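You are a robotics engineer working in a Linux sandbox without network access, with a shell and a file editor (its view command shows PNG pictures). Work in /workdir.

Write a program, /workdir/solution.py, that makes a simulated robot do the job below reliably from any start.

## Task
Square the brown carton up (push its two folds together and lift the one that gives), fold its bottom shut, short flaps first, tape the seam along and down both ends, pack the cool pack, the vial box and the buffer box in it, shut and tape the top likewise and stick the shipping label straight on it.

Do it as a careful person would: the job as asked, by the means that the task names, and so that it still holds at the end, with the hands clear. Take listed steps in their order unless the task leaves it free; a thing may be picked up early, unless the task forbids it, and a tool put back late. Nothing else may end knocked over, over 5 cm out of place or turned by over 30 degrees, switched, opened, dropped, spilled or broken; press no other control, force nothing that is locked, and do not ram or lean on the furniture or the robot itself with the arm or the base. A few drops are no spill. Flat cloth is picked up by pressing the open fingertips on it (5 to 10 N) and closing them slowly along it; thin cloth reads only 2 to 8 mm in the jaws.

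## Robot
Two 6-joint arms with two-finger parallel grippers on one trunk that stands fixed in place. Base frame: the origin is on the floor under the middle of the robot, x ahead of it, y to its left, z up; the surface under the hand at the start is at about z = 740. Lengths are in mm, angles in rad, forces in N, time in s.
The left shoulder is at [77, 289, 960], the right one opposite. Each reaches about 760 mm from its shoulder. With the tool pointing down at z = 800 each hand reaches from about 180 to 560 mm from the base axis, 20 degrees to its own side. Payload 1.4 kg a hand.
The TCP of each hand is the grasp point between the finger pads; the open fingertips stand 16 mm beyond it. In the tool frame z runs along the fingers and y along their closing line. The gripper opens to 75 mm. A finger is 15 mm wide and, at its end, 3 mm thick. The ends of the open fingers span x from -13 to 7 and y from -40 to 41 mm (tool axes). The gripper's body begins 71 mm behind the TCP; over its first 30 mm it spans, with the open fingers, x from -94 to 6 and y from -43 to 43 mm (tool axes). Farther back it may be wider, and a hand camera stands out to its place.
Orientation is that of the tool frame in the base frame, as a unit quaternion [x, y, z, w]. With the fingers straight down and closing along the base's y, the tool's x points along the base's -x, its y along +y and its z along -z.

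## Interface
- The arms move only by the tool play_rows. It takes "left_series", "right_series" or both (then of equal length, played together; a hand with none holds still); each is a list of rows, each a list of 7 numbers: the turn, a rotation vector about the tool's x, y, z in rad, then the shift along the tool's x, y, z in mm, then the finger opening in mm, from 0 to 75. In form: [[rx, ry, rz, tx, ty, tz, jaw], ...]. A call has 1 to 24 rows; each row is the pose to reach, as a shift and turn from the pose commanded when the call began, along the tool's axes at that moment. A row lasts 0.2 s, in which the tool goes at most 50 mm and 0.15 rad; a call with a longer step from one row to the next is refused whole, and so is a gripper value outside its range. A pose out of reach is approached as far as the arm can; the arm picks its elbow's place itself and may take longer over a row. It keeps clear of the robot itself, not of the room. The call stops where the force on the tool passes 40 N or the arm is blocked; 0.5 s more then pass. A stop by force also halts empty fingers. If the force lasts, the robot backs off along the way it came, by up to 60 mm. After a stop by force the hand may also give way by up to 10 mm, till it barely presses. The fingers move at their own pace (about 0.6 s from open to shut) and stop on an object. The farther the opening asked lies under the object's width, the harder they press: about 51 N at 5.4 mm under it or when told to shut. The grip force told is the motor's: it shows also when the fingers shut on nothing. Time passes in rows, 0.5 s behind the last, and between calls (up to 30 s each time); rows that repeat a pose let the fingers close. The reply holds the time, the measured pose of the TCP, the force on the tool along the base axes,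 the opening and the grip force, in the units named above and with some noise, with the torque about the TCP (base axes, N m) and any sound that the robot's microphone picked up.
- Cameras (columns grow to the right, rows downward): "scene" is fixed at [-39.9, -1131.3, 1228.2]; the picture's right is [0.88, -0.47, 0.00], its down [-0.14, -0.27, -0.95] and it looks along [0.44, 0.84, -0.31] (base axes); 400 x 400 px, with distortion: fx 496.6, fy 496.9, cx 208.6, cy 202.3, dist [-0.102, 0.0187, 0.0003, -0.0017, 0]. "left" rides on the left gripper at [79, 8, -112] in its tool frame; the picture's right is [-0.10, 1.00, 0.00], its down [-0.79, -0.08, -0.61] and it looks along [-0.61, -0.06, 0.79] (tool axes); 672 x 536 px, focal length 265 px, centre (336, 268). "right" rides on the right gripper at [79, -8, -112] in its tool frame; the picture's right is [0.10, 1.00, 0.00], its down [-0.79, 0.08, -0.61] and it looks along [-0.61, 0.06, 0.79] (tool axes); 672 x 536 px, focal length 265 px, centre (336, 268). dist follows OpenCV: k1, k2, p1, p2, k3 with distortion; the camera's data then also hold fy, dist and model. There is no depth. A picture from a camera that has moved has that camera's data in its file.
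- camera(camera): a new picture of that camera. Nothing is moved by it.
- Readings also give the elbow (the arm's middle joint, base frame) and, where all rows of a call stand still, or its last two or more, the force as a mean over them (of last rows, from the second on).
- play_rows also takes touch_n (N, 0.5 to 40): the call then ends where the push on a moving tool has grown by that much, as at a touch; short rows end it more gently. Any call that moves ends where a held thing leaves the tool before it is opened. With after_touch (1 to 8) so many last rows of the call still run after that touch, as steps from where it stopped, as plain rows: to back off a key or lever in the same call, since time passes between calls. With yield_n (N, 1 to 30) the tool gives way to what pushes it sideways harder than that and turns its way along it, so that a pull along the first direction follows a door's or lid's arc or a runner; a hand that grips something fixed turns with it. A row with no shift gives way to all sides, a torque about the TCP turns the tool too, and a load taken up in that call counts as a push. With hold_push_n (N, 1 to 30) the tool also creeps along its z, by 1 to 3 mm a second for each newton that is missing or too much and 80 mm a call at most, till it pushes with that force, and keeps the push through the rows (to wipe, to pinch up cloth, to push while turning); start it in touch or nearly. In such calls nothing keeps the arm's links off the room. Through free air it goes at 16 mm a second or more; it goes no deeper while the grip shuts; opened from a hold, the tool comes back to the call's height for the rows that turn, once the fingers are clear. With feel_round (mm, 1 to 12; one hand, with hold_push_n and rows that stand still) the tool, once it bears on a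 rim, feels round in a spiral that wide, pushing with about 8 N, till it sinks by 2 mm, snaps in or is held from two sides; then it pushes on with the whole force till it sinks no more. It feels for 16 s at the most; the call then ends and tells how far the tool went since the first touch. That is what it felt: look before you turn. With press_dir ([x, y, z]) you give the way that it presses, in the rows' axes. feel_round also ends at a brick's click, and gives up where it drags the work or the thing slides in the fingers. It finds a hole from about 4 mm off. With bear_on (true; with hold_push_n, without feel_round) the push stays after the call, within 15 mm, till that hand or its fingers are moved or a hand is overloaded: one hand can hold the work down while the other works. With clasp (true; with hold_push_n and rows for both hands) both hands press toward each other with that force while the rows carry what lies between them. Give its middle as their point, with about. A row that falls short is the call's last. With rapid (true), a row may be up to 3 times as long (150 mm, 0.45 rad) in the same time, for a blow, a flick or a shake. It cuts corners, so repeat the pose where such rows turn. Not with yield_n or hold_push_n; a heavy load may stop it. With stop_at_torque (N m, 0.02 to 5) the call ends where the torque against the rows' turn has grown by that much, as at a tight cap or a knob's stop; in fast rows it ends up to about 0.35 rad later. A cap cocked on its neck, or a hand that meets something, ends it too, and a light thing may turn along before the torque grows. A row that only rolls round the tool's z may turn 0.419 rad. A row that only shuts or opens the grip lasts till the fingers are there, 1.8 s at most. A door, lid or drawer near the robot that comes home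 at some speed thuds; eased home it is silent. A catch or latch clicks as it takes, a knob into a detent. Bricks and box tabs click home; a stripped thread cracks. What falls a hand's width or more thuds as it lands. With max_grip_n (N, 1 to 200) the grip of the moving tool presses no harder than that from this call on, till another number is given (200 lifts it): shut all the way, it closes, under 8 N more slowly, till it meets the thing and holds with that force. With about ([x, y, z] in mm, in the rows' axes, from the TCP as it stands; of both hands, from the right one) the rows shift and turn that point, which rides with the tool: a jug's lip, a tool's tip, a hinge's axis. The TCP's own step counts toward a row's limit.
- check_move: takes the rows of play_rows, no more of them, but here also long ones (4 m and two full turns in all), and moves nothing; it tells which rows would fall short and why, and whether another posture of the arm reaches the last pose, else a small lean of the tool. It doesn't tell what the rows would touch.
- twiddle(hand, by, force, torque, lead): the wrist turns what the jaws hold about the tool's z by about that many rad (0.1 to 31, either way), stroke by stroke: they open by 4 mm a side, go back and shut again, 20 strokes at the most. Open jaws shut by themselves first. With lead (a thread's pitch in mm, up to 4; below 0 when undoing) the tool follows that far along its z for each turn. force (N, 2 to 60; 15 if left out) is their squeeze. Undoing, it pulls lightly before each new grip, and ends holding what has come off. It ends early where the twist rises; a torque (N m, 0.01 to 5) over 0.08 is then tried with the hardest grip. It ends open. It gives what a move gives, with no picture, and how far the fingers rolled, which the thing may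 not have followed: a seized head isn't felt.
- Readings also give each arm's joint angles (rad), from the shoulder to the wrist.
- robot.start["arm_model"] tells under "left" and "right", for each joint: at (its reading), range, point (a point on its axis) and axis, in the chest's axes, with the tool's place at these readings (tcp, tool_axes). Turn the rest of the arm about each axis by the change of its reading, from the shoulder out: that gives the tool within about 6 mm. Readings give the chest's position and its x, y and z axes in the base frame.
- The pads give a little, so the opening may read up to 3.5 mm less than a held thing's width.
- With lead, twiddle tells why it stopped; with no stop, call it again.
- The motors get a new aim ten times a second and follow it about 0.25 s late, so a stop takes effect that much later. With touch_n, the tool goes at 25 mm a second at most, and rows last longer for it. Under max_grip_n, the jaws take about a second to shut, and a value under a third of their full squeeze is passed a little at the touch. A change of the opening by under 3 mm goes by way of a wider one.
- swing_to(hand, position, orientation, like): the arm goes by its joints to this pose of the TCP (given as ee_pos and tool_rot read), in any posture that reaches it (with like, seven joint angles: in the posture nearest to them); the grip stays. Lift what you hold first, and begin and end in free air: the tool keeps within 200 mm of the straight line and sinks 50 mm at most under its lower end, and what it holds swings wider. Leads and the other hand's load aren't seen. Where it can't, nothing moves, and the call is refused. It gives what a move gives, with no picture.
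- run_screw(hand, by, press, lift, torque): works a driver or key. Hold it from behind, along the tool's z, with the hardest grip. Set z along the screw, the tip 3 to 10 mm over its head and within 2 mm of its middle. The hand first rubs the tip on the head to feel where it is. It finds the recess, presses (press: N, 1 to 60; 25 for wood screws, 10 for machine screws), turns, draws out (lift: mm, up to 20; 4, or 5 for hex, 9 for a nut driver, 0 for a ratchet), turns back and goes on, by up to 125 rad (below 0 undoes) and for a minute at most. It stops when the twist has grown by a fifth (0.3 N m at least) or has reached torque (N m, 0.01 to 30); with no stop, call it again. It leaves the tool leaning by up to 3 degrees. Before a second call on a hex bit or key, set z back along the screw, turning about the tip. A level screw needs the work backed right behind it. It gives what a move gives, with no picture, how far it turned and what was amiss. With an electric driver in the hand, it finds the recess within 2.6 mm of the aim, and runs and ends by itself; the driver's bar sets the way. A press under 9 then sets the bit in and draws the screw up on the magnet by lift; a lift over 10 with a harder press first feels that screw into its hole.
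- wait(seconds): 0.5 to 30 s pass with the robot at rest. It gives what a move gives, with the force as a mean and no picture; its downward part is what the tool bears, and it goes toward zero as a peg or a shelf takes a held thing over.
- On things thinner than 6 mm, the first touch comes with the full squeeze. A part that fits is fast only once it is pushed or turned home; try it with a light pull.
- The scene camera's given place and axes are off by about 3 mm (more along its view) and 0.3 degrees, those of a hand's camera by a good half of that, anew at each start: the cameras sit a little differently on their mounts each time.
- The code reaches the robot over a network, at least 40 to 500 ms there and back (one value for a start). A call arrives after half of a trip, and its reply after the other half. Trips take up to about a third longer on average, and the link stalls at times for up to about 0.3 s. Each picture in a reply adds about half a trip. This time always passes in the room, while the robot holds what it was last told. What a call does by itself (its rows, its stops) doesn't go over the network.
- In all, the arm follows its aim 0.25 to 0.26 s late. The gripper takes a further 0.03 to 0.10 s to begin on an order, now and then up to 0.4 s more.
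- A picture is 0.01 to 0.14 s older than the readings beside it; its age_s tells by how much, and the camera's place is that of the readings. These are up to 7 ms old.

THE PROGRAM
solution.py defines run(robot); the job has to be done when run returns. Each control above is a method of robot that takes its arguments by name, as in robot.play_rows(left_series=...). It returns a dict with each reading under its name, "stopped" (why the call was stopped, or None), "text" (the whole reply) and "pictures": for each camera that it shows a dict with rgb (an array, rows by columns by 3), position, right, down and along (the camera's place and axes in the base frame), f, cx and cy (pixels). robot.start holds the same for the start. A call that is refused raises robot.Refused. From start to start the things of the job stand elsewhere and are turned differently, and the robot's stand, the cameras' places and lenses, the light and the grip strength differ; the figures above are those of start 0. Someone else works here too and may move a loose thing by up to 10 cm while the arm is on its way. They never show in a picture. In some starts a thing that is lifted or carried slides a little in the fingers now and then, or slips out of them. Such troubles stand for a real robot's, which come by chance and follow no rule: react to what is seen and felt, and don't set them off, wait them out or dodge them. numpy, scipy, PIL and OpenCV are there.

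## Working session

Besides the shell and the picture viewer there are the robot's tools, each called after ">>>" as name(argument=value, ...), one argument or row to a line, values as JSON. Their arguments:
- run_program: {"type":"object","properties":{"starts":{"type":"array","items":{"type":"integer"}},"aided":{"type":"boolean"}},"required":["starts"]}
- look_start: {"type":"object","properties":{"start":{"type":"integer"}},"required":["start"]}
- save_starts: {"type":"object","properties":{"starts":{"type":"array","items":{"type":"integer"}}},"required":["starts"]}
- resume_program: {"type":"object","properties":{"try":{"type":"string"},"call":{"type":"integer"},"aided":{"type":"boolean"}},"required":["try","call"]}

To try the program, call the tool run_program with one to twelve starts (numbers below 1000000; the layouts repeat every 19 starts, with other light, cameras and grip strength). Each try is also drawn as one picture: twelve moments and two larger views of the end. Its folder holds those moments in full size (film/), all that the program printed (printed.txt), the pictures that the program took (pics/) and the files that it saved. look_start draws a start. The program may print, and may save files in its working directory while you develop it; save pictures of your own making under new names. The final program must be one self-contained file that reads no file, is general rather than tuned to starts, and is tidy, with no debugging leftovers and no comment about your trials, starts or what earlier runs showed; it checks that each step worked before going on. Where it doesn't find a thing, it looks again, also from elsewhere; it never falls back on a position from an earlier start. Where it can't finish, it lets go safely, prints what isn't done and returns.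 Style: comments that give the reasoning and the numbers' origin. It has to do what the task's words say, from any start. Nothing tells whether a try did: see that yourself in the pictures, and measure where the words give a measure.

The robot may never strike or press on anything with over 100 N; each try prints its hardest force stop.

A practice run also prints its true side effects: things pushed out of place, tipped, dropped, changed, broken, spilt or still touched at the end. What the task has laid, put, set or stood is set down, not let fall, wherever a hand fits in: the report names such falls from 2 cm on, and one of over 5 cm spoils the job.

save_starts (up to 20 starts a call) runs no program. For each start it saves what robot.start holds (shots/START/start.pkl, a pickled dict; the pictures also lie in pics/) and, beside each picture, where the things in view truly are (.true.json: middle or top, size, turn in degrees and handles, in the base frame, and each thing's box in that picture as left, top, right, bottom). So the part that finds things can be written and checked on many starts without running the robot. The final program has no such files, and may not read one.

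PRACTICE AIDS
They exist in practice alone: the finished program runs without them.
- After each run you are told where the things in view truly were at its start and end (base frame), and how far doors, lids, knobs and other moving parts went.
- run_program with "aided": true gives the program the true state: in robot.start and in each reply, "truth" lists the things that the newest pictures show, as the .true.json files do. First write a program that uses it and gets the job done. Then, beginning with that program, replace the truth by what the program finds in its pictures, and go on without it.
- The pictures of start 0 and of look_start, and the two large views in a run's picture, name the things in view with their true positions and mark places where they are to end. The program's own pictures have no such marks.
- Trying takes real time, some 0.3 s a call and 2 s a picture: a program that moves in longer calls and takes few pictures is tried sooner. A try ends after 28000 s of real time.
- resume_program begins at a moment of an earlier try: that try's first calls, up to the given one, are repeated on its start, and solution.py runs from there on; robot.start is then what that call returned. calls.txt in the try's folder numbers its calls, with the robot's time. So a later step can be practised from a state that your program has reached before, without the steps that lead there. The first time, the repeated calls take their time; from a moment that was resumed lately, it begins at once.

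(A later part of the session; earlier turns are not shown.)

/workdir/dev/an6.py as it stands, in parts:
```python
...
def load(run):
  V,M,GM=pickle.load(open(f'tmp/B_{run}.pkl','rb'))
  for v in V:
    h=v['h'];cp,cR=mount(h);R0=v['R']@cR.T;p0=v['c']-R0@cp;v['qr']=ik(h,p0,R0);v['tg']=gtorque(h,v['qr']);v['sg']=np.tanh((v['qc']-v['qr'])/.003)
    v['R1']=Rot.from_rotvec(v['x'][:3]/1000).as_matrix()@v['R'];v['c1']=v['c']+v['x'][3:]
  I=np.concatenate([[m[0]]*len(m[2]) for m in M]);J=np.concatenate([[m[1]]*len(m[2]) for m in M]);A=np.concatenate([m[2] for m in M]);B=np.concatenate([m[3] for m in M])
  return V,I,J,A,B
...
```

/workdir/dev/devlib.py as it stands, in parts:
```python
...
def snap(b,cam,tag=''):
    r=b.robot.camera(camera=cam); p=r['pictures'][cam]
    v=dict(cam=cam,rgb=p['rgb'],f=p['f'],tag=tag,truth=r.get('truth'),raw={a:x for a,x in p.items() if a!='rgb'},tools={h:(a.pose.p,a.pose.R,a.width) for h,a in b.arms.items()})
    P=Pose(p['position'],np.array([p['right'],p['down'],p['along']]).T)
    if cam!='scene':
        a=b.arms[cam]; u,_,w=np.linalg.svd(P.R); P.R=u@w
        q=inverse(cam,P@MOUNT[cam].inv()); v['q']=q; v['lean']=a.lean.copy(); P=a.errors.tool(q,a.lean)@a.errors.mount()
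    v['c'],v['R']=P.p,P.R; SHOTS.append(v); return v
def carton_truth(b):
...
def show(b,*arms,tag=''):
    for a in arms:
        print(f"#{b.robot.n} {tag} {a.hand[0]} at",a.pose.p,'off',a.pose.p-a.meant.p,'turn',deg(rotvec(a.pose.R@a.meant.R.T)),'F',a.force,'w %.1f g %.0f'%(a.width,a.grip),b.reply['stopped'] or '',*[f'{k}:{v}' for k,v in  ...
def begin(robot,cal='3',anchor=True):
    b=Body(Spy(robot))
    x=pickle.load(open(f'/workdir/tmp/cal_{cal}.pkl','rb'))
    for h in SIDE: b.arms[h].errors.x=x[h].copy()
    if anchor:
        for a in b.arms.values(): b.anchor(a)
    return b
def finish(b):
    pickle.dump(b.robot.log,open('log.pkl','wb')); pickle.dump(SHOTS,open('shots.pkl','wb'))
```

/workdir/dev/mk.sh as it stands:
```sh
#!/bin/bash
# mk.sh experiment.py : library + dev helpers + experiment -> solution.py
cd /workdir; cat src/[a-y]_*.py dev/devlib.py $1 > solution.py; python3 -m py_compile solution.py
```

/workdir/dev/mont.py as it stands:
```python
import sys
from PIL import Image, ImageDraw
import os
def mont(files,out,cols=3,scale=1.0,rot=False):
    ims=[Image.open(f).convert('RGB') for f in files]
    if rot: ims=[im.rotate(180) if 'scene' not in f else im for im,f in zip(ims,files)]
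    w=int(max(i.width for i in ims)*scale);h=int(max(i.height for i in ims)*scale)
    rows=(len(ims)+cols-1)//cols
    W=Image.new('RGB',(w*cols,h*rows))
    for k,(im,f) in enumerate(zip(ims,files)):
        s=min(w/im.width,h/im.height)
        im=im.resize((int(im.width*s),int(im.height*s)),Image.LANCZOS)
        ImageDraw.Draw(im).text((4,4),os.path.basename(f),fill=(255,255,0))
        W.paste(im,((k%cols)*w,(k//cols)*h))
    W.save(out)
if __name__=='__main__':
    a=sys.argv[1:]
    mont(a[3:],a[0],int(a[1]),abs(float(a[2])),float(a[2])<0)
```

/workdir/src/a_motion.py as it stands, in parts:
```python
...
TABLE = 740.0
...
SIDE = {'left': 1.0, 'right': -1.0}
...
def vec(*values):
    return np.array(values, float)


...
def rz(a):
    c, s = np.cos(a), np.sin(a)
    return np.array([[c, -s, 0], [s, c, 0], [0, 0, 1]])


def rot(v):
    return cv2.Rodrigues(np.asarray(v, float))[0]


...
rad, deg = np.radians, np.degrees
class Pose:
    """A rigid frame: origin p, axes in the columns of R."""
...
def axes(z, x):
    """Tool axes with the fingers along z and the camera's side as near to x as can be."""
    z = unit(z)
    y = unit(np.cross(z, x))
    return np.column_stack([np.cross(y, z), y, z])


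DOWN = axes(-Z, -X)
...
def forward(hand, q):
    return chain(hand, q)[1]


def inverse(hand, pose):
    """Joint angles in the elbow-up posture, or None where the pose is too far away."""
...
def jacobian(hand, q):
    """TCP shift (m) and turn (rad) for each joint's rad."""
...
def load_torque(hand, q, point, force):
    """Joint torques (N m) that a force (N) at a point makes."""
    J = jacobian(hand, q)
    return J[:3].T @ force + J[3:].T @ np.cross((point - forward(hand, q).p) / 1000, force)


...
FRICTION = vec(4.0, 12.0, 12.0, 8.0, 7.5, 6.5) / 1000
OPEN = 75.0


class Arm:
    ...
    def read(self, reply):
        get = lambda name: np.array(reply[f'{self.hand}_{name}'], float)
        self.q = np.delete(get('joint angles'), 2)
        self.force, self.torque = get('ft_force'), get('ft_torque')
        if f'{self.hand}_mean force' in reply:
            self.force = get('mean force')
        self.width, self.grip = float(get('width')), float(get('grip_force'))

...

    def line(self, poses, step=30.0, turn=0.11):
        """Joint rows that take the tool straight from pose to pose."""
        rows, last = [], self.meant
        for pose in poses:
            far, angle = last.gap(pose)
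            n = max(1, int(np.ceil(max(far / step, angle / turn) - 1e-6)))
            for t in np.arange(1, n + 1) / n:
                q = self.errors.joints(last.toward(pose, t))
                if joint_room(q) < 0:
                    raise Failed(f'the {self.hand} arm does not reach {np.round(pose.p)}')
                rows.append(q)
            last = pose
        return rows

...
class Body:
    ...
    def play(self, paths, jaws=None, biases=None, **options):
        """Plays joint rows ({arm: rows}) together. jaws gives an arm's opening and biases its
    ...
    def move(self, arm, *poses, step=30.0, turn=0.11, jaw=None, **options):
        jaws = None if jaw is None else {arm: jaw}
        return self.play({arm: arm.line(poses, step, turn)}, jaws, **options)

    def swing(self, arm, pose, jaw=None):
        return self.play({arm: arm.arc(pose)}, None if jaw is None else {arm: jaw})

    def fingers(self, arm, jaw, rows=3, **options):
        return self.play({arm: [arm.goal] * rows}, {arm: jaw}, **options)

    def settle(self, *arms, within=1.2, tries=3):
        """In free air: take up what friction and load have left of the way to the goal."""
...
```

```bash
cd /workdir; head -24 runs/006_start7/printed.txt; python3 dev/mont.py tmp/m.png 3 -0.8 $(ls runs/006_start7/pics/*.png | grep -v 000_)
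```

```text
#3  l at [327.2 251.7 927. ] off [-2.3  1.6 -3.1] turn [0.2 0.5 0.2] F [-2.5  1.   0.2] w 0.0 g 43 
#4  r at [ 330.  -240.6  855.1] off [ 0.4 -0.5 -0.9] turn [-0.2  0.1  0.3] F [4.7 1.6 0.1] w 0.0 g 44 
#5  r at [ 327.  -241.2  766.2] off [-2.6 -1.1 -1.8] turn [0.1 0.5 0.3] F [-1.8  0.6  2.6] w 0.0 g 44 
#6 4 r at [ 326.9 -240.8  759.5] off [-2.7 -0.7 -0.5] turn [0.1 0.5 0.4] F [ 0.6 -0.5  2.1] w 0.0 g 44 
    aim-q [  0.6  10.3   7.9 -11.5  -3.5   5.4] [-5.  4.  1.]
#7 0 r at [ 327.2 -240.8  756.9] off [-2.3 -0.6  0.9] turn [0.1 0.5 0.4] F [-1.  -0.6  5. ] w 0.0 g 44 
    aim-q [  0.8  13.9  10.6 -17.7  -3.5   5.6] [-3. -6. -4.]
#8 -4 r at [ 327.3 -240.8  756.6] off [-2.3 -0.6  4.6] turn [0.1 0.5 0.4] F [-0.8 -0.6  8.4] w 0.0 g 44 
    aim-q [  0.9  25.7  13.  -31.9  -3.5   5.8] [-5.  1.  3.]
#9 -8 r at [ 326.5 -240.9  755.9] off [-3.1 -0.8  7.8] turn [0.1 0.6 0.4] F [-2.  -1.2 11.7] w 0.0 g 44 
    aim-q [  1.   36.7  13.1 -45.   -3.5   6. ] [-6. -1.  4.]
#10 -14 r at [ 327.5 -241.3  755.5] off [-2.  -1.1 13.5] turn [0.1 0.5 0.3] F [-4.  -1.1 16.8] w 0.0 g 43 
    aim-q [  3.2  54.4  17.8 -65.4  -3.5   6.3] [-12.  -7.   0.]
#11 -20 r at [ 327.4 -241.3  754.7] off [-2.2 -1.2 18.7] turn [0.1 0.7 0.3] F [-2.7 -0.8 20.8] w 0.0 g 44 
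    aim-q [  3.4  69.5  22.9 -89.6  -3.5   6.6] [-17.  -8.  -1.]
#13  r at [ 340.1 -241.1  851.5] off [0.3 0.2 0.1] turn [-0.4  0.2  0.2] F [-4.5  2.3  1.2] w 0.0 g 43 
#14  r at [ 337.5 -237.3  775.2] off [-2.3  4.  11.9] turn [ 2.2 -0.5  0.3] F [-4.5  2.2  8.6] w 0.0 g 44 
#15 4 r at [ 343.1 -235.1  771.4] off [ 3.3  6.2 16.1] turn [ 2.9 -1.9  0.5] F [-6.   1.7 13.1] w 0.0 g 44 
    aim-q [ -4.2  49.    4.4 -39.7  47.8  19. ] [-93. -99. -28.]
#16 0 r at [ 349.1 -235.9  770.4] off [ 9.3  5.3 19.1] turn [ 3.6 -3.2  0.6] F [-5.4  1.9 14.1] w 0.0 g 44 
    aim-q [ -0.2  50.4  14.  -46.1  61.8  31. ] [-91. -90. -22.]
#17 -4 r at [ 353.8 -236.1  768.3] off [14.   5.2 21. ] turn [ 3.8 -4.6  0.6] F [-5.2  1.6 15.7] w 0.0 g 44 
    aim-q [  0.8  58.8   6.9 -32.4  70.8  33. ] [-107. -116.  -34.]
#18 -8 r at [ 357.9 -236.6  766.2] off [18.1  4.7 22.9] turn [ 3.7 -5.7  0.9] F [-6.6  1.8 15.8] w 0.0 g 44 
```

View /workdir/tmp/m.png

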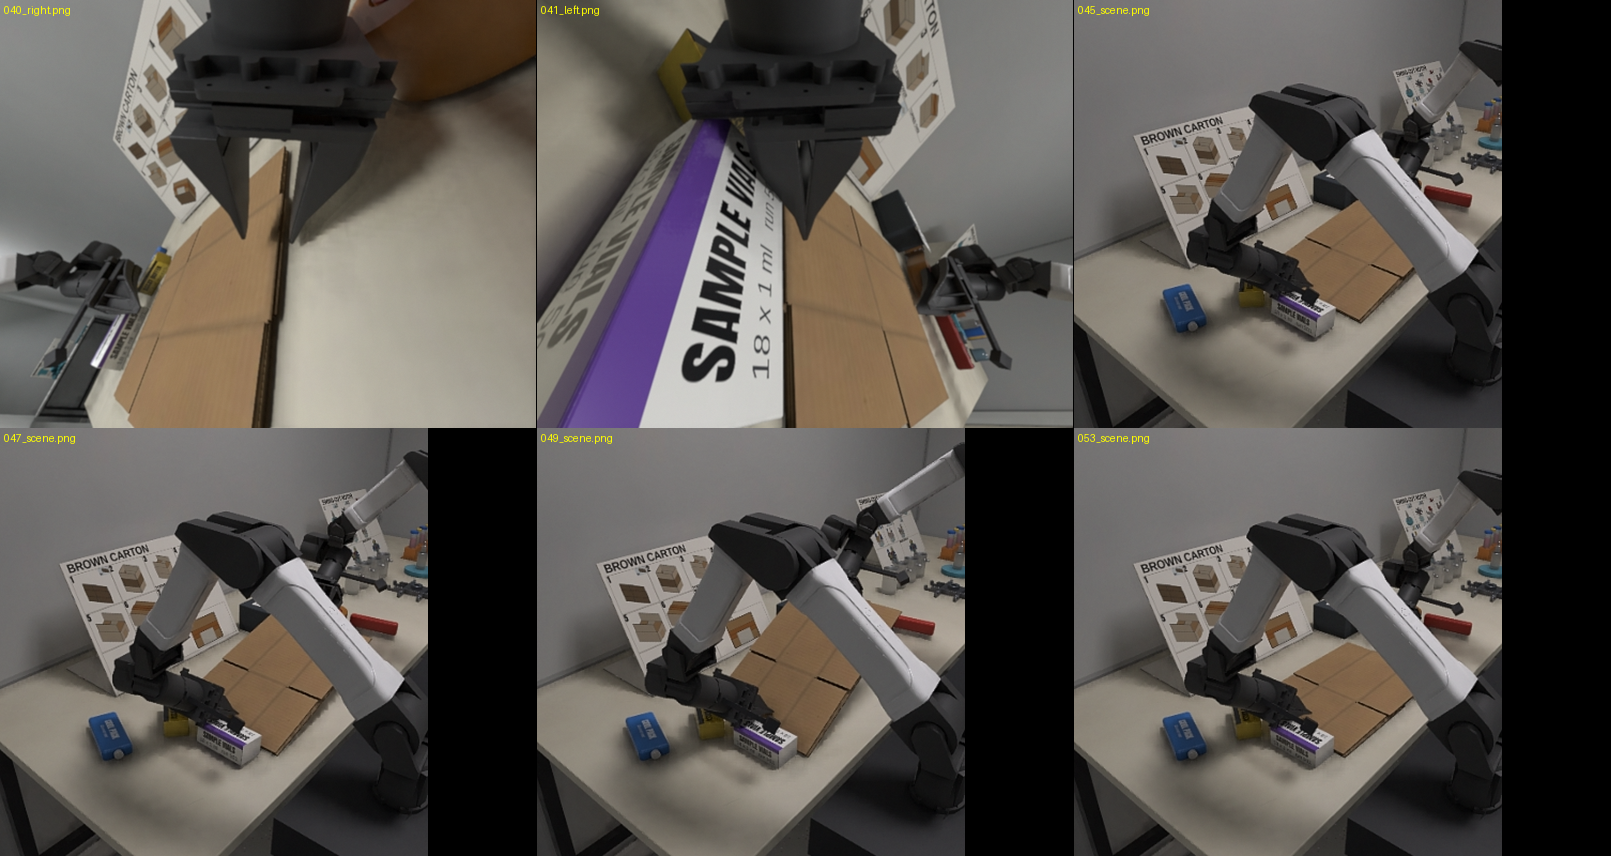

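```bash
cd /workdir; cat > tmp/t.py <<'EOF'
import pickle
np.set_printoptions(precision=2,suppress=True,linewidth=170)
L=pickle.load(open('runs/006_start7/log.pkl','rb'))
cmd={}
D=[]
for r in L:
    n,k=r['call']
    if n=='swing_to': cmd[k['hand']]=Pose(k['position'],Rotation.from_quat(k['orientation']).as_matrix())
    if n=='play_rows':
        for h in SIDE:
            if h+'_series' in k: w=k[h+'_series'][-1]; cmd[h]=cmd[h]@Pose(w[3:6],rot(w[:3]))
        for h in SIDE:
            q=np.delete(r[h+'_joint angles'],2); e=inverse(h,cmd[h])-q
            D.append((h,e,jacobian(h,q),np.r_[r.get(h+'_mean force',r[h+'_ft_force']),r[h+'_ft_torque']]))
for h in SIDE:
    d=[x for x in D if x[0]==h]; E=np.array([x[1] for x in d]); T=np.array([x[2].T@x[3] for x in d])
    for j in range(6):
        c=np.linalg.lstsq(E,T[:,j],rcond=None)[0]; print(h,j,c,np.std(T[:,j]-E@c).round(2),np.std(T[:,j]).round(2))
EOF
cat src/a_motion.py tmp/t.py | python3 -
```

```text
left 0 [-64.12   5.95 -68.24   6.28   1.35 -18.52] 0.22 0.51
left 1 [  2.31 -20.76 -42.92  12.36 -13.39  -9.21] 0.16 1.76
left 2 [  -6.88   10.47 -100.75    7.89   -2.09  -16.9 ] 0.3 0.61
left 3 [-11.64  22.06 -55.01  -1.69   6.44  12.6 ] 0.16 0.68
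left 4 [-14.87  -0.71  14.15   4.12  -0.72  19.29] 0.1 0.66
left 5 [ -4.81   4.43  -1.42   0.79  -1.13 -12.4 ] 0.05 0.27
right 0 [-34.17  17.25 -41.17  -0.97   0.77 -10.93] 0.31 0.53
right 1 [ 14.16 -36.46 -30.66  12.13 -10.24 -14.44] 0.29 1.9
right 2 [ 27.28  15.67 -65.5    1.05   3.49 -25.71] 0.47 0.94
right 3 [ 26.48  27.14 -27.15  -5.48  -0.24 -26.54] 0.28 0.6
right 4 [13.69 -9.62  5.97 -2.   -5.06 -3.6 ] 0.18 0.43
right 5 [-7.01  2.96 -0.    1.09 -1.94 -6.64] 0.06 0.13
```

```bash
cd /workdir; cat >> tmp/t.py <<'EOF'
print()
for h,e,J,w in D:
    if np.abs(e).max()>.035 and h=='right' or (h=='left' and np.abs(e).max()>.035 and np.random.rand()<.3): print(h[0],np.round(e*1000),-J.T@w)
EOF
cat src/a_motion.py tmp/t.py | python3 - | tail -n +13
```

```text
r [  1.  37.  13. -45.  -3.   6.] [ 0.15  2.5   0.53 -0.89 -0.02  0.07]
r [  3.  54.  18. -65.  -3.   6.] [ 0.05  3.46  0.39 -1.46  0.04  0.02]
r [  3.  70.  23. -90.  -3.   7.] [ 0.04  4.73  1.44 -1.28  0.07 -0.01]
r [  1.  39.   5. -43.  31.  16.] [-0.72  1.89 -0.52 -0.75  0.57  0.06]
r [ -4.  49.   4. -40.  48.  19.] [-0.56  3.15 -0.29 -0.86  0.81  0.13]
r [ -0.  50.  14. -46.  62.  31.] [-0.66  3.46 -0.06 -0.89  0.99  0.08]
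r [  1.  59.   7. -32.  71.  33.] [-0.44  4.27  0.52 -0.59  1.09  0.18]
r [ -0.  65.   7. -31.  73.  40.] [-0.54  4.21  0.14 -0.7   1.04  0.25]
r [ -0.  77.  14. -31.  80.  42.] [ 0.04  5.33  1.06 -0.43  1.13  0.25]
r [ -0.  86.  20. -24.  97.  51.] [-0.26  5.73  0.97 -0.5   1.24  0.34]
l [ -4.  18.   9. -66.  66. -28.] [ 0.63  2.59  1.8   0.18  0.46 -0.16]
l [   1.   69.   -0. -125.  104.  -38.] [-0.4   4.16 -0.17 -1.96  1.39 -0.6 ]
l [  22.   65.    6. -123.  152.  -40.] [ 1.3   4.89  0.75 -1.57  1.72 -0.41]
r [ 20.  14. -24. -19. -36.  20.] [-0.06 -0.76 -1.95 -1.05  0.14  0.17]
```

```bash
cd /workdir; python3 - <<'EOF'
s=open('src/a_motion.py').read()
s=s.replace("OPEN = 75.0\n","# The joints' stiffness (N m / rad), from the force readings against the lag behind the aim.\nSTIFFNESS = vec(80, 75, 80, 17, 13, 12)\nOPEN = 75.0\n")
s=s.replace("    def line(self, poses",'''    def effort(self, q, force, at=(0, 0, 0)):
        """The extra aim with which the tool's point `at` exerts a force (N) without giving way."""
        return load_torque(self.hand, q, forward(self.hand, q) @ at, np.asarray(force, float)) / STIFFNESS

    def line(self, poses''')
open('src/a_motion.py','w').write(s)
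EOF
cat > dev/e2.py <<'EOF'
def shift_item(b,src,yaw,dst,yaw2,h):
    L=b.left
    P=lambda p,y,z:Pose((p[0],p[1],z),rz(rad(y))@DOWN)
    b.swing(L,P(src,yaw,860),jaw=75); b.move(L,P(src,yaw,800)); b.settle(L); b.move(L,P(src,yaw,762),step=12); b.fingers(L,0,max_grip_n=25); show(b,L)
    b.move(L,P(src,yaw,840),P(dst,yaw2,840)); b.move(L,P(dst,yaw2,762),step=15); b.fingers(L,75,max_grip_n=200); b.move(L,P(dst,yaw2,860))
def run(robot):
    b=begin(robot,'7');L,R=b.left,b.right
    try:
        shift_item(b,(370,260),-2,(310,420),0,40); shift_item(b,(502,255),-47,(440,420),0,40)
        a=rad(35)
        RL=axes((0,-np.sin(a),-np.cos(a)),-X); RR=axes((0,np.sin(a),-np.cos(a)),-X)
        lt=lambda y,z:Pose(vec(415,y,TABLE+z)-RL@(-3,0,16),RL)
        up=np.sign(RR[2,1])
        rt=lambda y,z:Pose(vec(415,y,TABLE+z)-RR@(-3,-up*12,16),RR)
        b.swing(L,lt(195,100),jaw=0); b.swing(R,rt(-200,100),jaw=24)
        b.move(L,lt(192,15),step=15); b.settle(L); b.move(L,lt(192,-1),step=4); show(b,L)
        b.move(R,rt(-200,15),step=15); b.settle(R); b.move(R,rt(-200,1),step=4); show(b,R)
        b.move(R,rt(-180,1),step=4); show(b,R,L); snap(b,'right'); snap(b,'left');print(carton_truth(b))
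        b.move(R,rt(-178,25),step=4); show(b,R,L); print(carton_truth(b))
        for f in (3,6,10,14,18,22,26):
            b.play({L:[L.goal]*4,R:[R.goal]*4},biases={L:[L.bias,L.effort(L.goal,(0,-f,-3),(-3,0,16))],R:[R.bias,R.effort(R.goal,(0,f,0),(-3,0,8))]})
            show(b,R,L,tag=str(f)); print(carton_truth(b))
            if b.robot.truth['brown carton left wall']['now']>8: break
        snap(b,'scene');snap(b,'right'); snap(b,'left')
    except Failed as e: print(e)
    finish(b)
EOF
dev/mk.sh dev/e2.py
```

```text
(no output)
```

>>> run_program(
  starts=[7],
  aided=true,
)

```text
start 7: the program ran to its end; ended at 78 s after 48 calls; force stops 0; side effects: none; picture: runs/007_start7/film.png
truly, at the start (base frame, mm): brown carton middle [415.0, 75.0, 742.0], turned -90.0 degrees; cool pack middle [554.0, 380.0, 752.0], turned 157.0 degrees; brown carton inside top [370.0, 75.0, 818.0], turned -90.0 degrees; vial box middle [370.0, 260.0, 760.0], turned -2.0 degrees; buffer box middle [502.0, 255.0, 758.0], turned -47.0 degrees; shipping label middle [600.0, -225.0, 815.0], turned -90.0 degrees; brown carton back bottom flap middle [326.0, -75.0, 751.0], turned to 0.0 degrees (shut 90.0, open 0.0); brown carton left bottom flap middle [330.0, 110.0, 748.0], turned to 0.0 degrees (shut 90.0, open 0.0); brown carton back wall middle [415.0, -75.0, 751.0], turned to 178.0 degrees (shut 90.0, open 0.0); brown carton front bottom flap middle [326.0, 75.0, 742.0], turned to 0.0 degrees (shut 90.0, open 0.0); brown carton left wall middle [415.0, 110.0, 748.0], turned to 2.0 degrees (shut 90.0, open 0.0); brown carton back top flap middle [504.0, -75.0, 751.0], turned to 0.0 degrees (shut 90.0, open 0.0); brown carton left top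 flap middle [500.0, 110.0, 748.0], turned to 0.0 degrees (shut 90.0, open 0.0); brown carton front top flap middle [504.0, 75.0, 742.0], turned to 0.0 degrees (shut 90.0, open 0.0); red tape gun middle [439.0, -351.0, 769.0], turned 10.0 degrees; label feeder middle [626.0, -225.0, 777.0], turned -90.0 degrees
truly, at the end (base frame, mm): brown carton middle [411.0, 35.0, 742.0], turned -87.0 degrees; cool pack middle [554.0, 380.0, 752.0], turned 157.0 degrees; brown carton inside top [366.0, 32.0, 818.0], turned -87.0 degrees; vial box middle [372.0, 345.0, 760.0], turned 3.0 degrees; buffer box middle [438.0, 422.0, 758.0], turned 0.0 degrees; shipping label middle [600.0, -225.0, 815.0], turned -90.0 degrees; brown carton left wall middle [409.0, 70.0, 748.0], turned to 2.0 degrees (shut 90.0, open 0.0); brown carton back wall middle [418.0, -115.0, 751.0], turned to 178.0 degrees (shut 90.0, open 0.0); brown carton back bottom flap middle [330.0, -120.0, 751.0], turned to 0.0 degrees (shut 90.0, open 0.0); brown carton left bottom flap middle [324.0, 65.0, 748.0], turned to 0.0 degrees (shut 90.0, open 0.0); brown carton left top flap middle [494.0, 74.0, 748.0], turned to 0.0 degrees (shut 90.0, open 0.0); brown carton front bottom flap middle [322.0, 30.0, 742.0], turned to 0.0 degrees (shut 90.0, open 0.0); brown carton back top flap middle [507.0, -110.0, 751.0], turned to 0.0 degrees (shut 90.0, open 0.0); brown carton front top flap middle [499.0, 39.0, 742.0], turned to 0.0 degrees (shut 90.0, open 0.0); red tape gun middle [439.0, -351.0, 769.0], turned 10.0 degrees; label feeder middle [626.0, -225.0, 777.0], turned -90.0 degrees
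truly, parts that move: brown carton back bottom flap turns from 90 (shut) to 0 (open) degrees: 0 at the start, 0 to 0 on the way, 0 at the end; brown carton left bottom flap turns from 90 (shut) to 0 (open) degrees: 0 at the start, 0 to 0 on the way, 0 at the end; brown carton back wall turns from 90 (shut) to 0 (open) degrees: 178 at the start, 178 to 178 on the way, 178 at the end; brown carton front bottom flap turns from 90 (shut) to 0 (open) degrees: 0 at the start, 0 to 0 on the way, 0 at the end; brown carton left wall turns from 90 (shut) to 0 (open) degrees: 2 at the start, 2 to 2 on the way, 2 at the end; brown carton back top flap turns from 90 (shut) to 0 (open) degrees: 0 at the start, 0 to 0 on the way, 0 at the end; brown carton left top flap turns from 90 (shut) to 0 (open) degrees: 0 at the start, 0 to 0 on the way, 0 at the end; brown carton front top flap turns from 90 (shut) to 0 (open) degrees: 0 at the start, 0 to 0 on the way, 0 at the end
at [ 413.6 -171.4  788.7] off [1.9 5.9 3.7] turn [ 0.6 -0.1  0.2] F [ 0.9  0.2 -1.3] w 23.9 g 0 
#39 3 l at [414.1 201.  753.8] off [ 2.5 -0.2  1.7] turn [-0.4 -0.6 -0.1] F [-1.1  3.1  4.9] w 0.0 g 40 
l 2 | b 178 | r 2 | bottom l0 r0 f0 b0 | top l0 r0 f0 b0 | carton [415.0, 80.0, 742.0] y-90 t0 | carton inside [371.0, 80.0, 819.0] y-90 tNone
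#40 6 r at [ 411.6 -163.3  792.1] off [-0.1 14.1  7.2] turn [2.5 0.2 0.7] F [-1.1 -1.  -0.7] w 23.9 g 0 
#40 6 l at [411.3 193.4 753.8] off [-0.2 -7.8  1.6] turn [-1.7 -0.3 -0.7] F [0.  1.4 5.2] w 0.0 g 40 
l 2 | b 178 | r 2 | bottom l0 r0 f0 b0 | top l0 r0 f0 b0 | carton [415.0, 73.0, 742.0] y-90 t0 | carton inside [371.0, 73.0, 818.0] y-90 tNone
#41 10 r at [ 407.8 -151.3  797. ] off [-3.9 26.1 12. ] turn [4.9 0.8 1.7] F [-2.1 -0.8 -0.8] w 23.9 g 0 
#41 10 l at [403.1 177.2 754.5] off [ -8.5 -24.    2.4] turn [-4.4  1.1 -1.9] F [-1.   1.   2.2] w 0.0 g 40 
l 2 | b 178 | r 2 | bottom l0 r0 f0 b0 | top l0 r0 f0 b0 | carton [414.0, 56.0, 742.0] y-89 t0 | carton inside [369.0, 55.0, 818.0] y-89 tNone
#42 14 r at [ 405.2 -140.2  802.6] off [-6.4 37.2 17.6] turn [7.3 1.2 2.2] F [-0.5 -1.2 -1.4] w 23.9 g 0 
#42 14 l at [400.3 164.7 759.7] off [-11.2 -36.5   7.5] turn [-7.2  1.5 -2.4] F [ 3.8  1.1 -0.5] w 0.0 g 40 
l 2 | b 178 | r 2 | bottom l0 r0 f0 b0 | top l0 r0 f0 b0 | carton [412.0, 44.0, 744.0] y-88 t1 | carton inside [368.0, 41.0, 821.0] y-88 tNone
#43 18 r at [ 401.8 -128.4  807.9] off [-9.9 49.  22.9] turn [9.6 2.  2.7] F [ 1.  -0.4 -1.6] w 23.9 g 0 
#43 18 l at [397.4 153.4 765.3] off [-14.2 -47.8  13.1] turn [-9.9  2.2 -2.7] F [2.9 1.6 1.3] w 0.0 g 40 
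l 2 | b 178 | r 2 | bottom l0 r0 f0 b0 | top l0 r0 f0 b0 | carton [411.0, 35.0, 742.0] y-87 t0 | carton inside [366.0, 32.0, 818.0] y-87 tNone
#44 22 r at [ 399.5 -117.9  812.8] off [-12.2  59.4  27.8] turn [11.8  2.4  3.4] F [ 3.2 -1.6 -2.6] w 23.9 g 0 
#44 22 l at [393.8 141.1 770.9] off [-17.8 -60.1  18.7] turn [-12.6   3.1  -3.2] F [ 3.3  1.6 -1. ] w 0.0 g 40 
l 2 | b 178 | r 2 | bottom l0 r0 f0 b0 | top l0 r0 f0 b0 | carton [411.0, 35.0, 742.0] y-87 t0 | carton inside [366.0, 32.0, 818.0] y-87 tNone
#45 26 r at [ 396.1 -107.5  819.6] off [-15.5  69.8  34.7] turn [14.5  2.9  4.1] F [ 2.2 -0.5 -2. ] w 23.9 g 0 
#45 26 l at [389.5 130.2 777.4] off [-22.1 -71.   25.2] turn [-15.3   3.8  -4.1] F [-4.6  0.7  2.7] w 0.0 g 40 
l 2 | b 178 | r 2 | bottom l0 r0 f0 b0 | top l0 r0 f0 b0 | carton [411.0, 35.0, 742.0] y-87 t0 | carton inside [366.0, 32.0, 818.0] y-87 tNone
```

```bash
cd /workdir; head -14 runs/007_start7/printed.txt | cut -c1-150; python3 - <<'EOF'
from PIL import Image
import glob
f=[x for x in sorted(glob.glob('/workdir/runs/007_start7/pics/*.png')) if '000_' not in x]
W=Image.new('RGB',(1500,750))
for i in range(2):
    im=Image.open(f[i]).rotate(180).crop((236,200,436,400)).resize((750,750),Image.BICUBIC); W.paste(im,(750*i,0))
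W.save('/workdir/tmp/m.png')
EOF
```

```text
#9  l at [365.4 259.9 760.3] off [-4.1 -0.1 -1.8] turn [-0.2  0.4 -0.2] F [-0.1 -0.2  0.6] w 0.1 g 0 
#18  l at [499.3 255.5 756.5] off [-2.1  0.5 -5.6] turn [0.3 0.4 0.3] F [-0.4 -0.3  1.1] w 45.6 g 22 
#29  l at [415.  202.  754.5] off [3.4 0.8 2.3] turn [-0.1 -0.8 -0. ] F [ 0.5 -0.3  2.2] w 0.0 g 40 
#34  r at [ 411.  -199.6  762.4] off [-0.6 -0.3  1.4] turn [-0.  -0.3  0.1] F [ 3.3 -1.9  1.2] w 23.7 g 0 
#35  r at [ 411.7 -180.2  762.6] off [-0.  -0.8  1.7] turn [-0.1 -0.1 -0.3] F [ 2.4 -1.6 -0.6] w 23.9 g 1 
#35  l at [414.6 202.  754. ] off [3.  0.8 1.8] turn [-0.1 -0.8 -0. ] F [0.2 0.  2. ] w 0.0 g 40 
l 2 | b 178 | r 2 | bottom l0 r0 f0 b0 | top l0 r0 f0 b0 | carton [415.0, 77.0, 742.0] y-90 t0 | carton inside [371.0, 77.0, 818.0] y-90 tNone
#38  r at [ 414.5 -177.6  786.4] off [ 2.8 -0.2  1.4] turn [-0.5 -0.2 -0.1] F [ 0.9 -0.8 -2.7] w 23.9 g 0 
#38  l at [414.6 201.7 754.2] off [3.  0.5 2. ] turn [-0.2 -0.8 -0. ] F [0.6 0.8 2.2] w 0.0 g 40 
l 2 | b 178 | r 2 | bottom l0 r0 f0 b0 | top l0 r0 f0 b0 | carton [415.0, 80.0, 742.0] y-90 t0 | carton inside [371.0, 80.0, 819.0] y-90 tNone
#39 3 r at [ 413.6 -171.4  788.7] off [1.9 5.9 3.7] turn [ 0.6 -0.1  0.2] F [ 0.9  0.2 -1.3] w 23.9 g 0 
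#39 3 l at [414.1 201.  753.8] off [ 2.5 -0.2  1.7] turn [-0.4 -0.6 -0.1] F [-1.1  3.1  4.9] w 0.0 g 40 
l 2 | b 178 | r 2 | bottom l0 r0 f0 b0 | top l0 r0 f0 b0 | carton [415.0, 80.0, 742.0] y-90 t0 | carton inside [371.0, 80.0, 819.0] y-90 tNone
#40 6 r at [ 411.6 -163.3  792.1] off [-0.1 14.1  7.2] turn [2.5 0.2 0.7] F [-1.1 -1.  -0.7] w 23.9 g 0 
```

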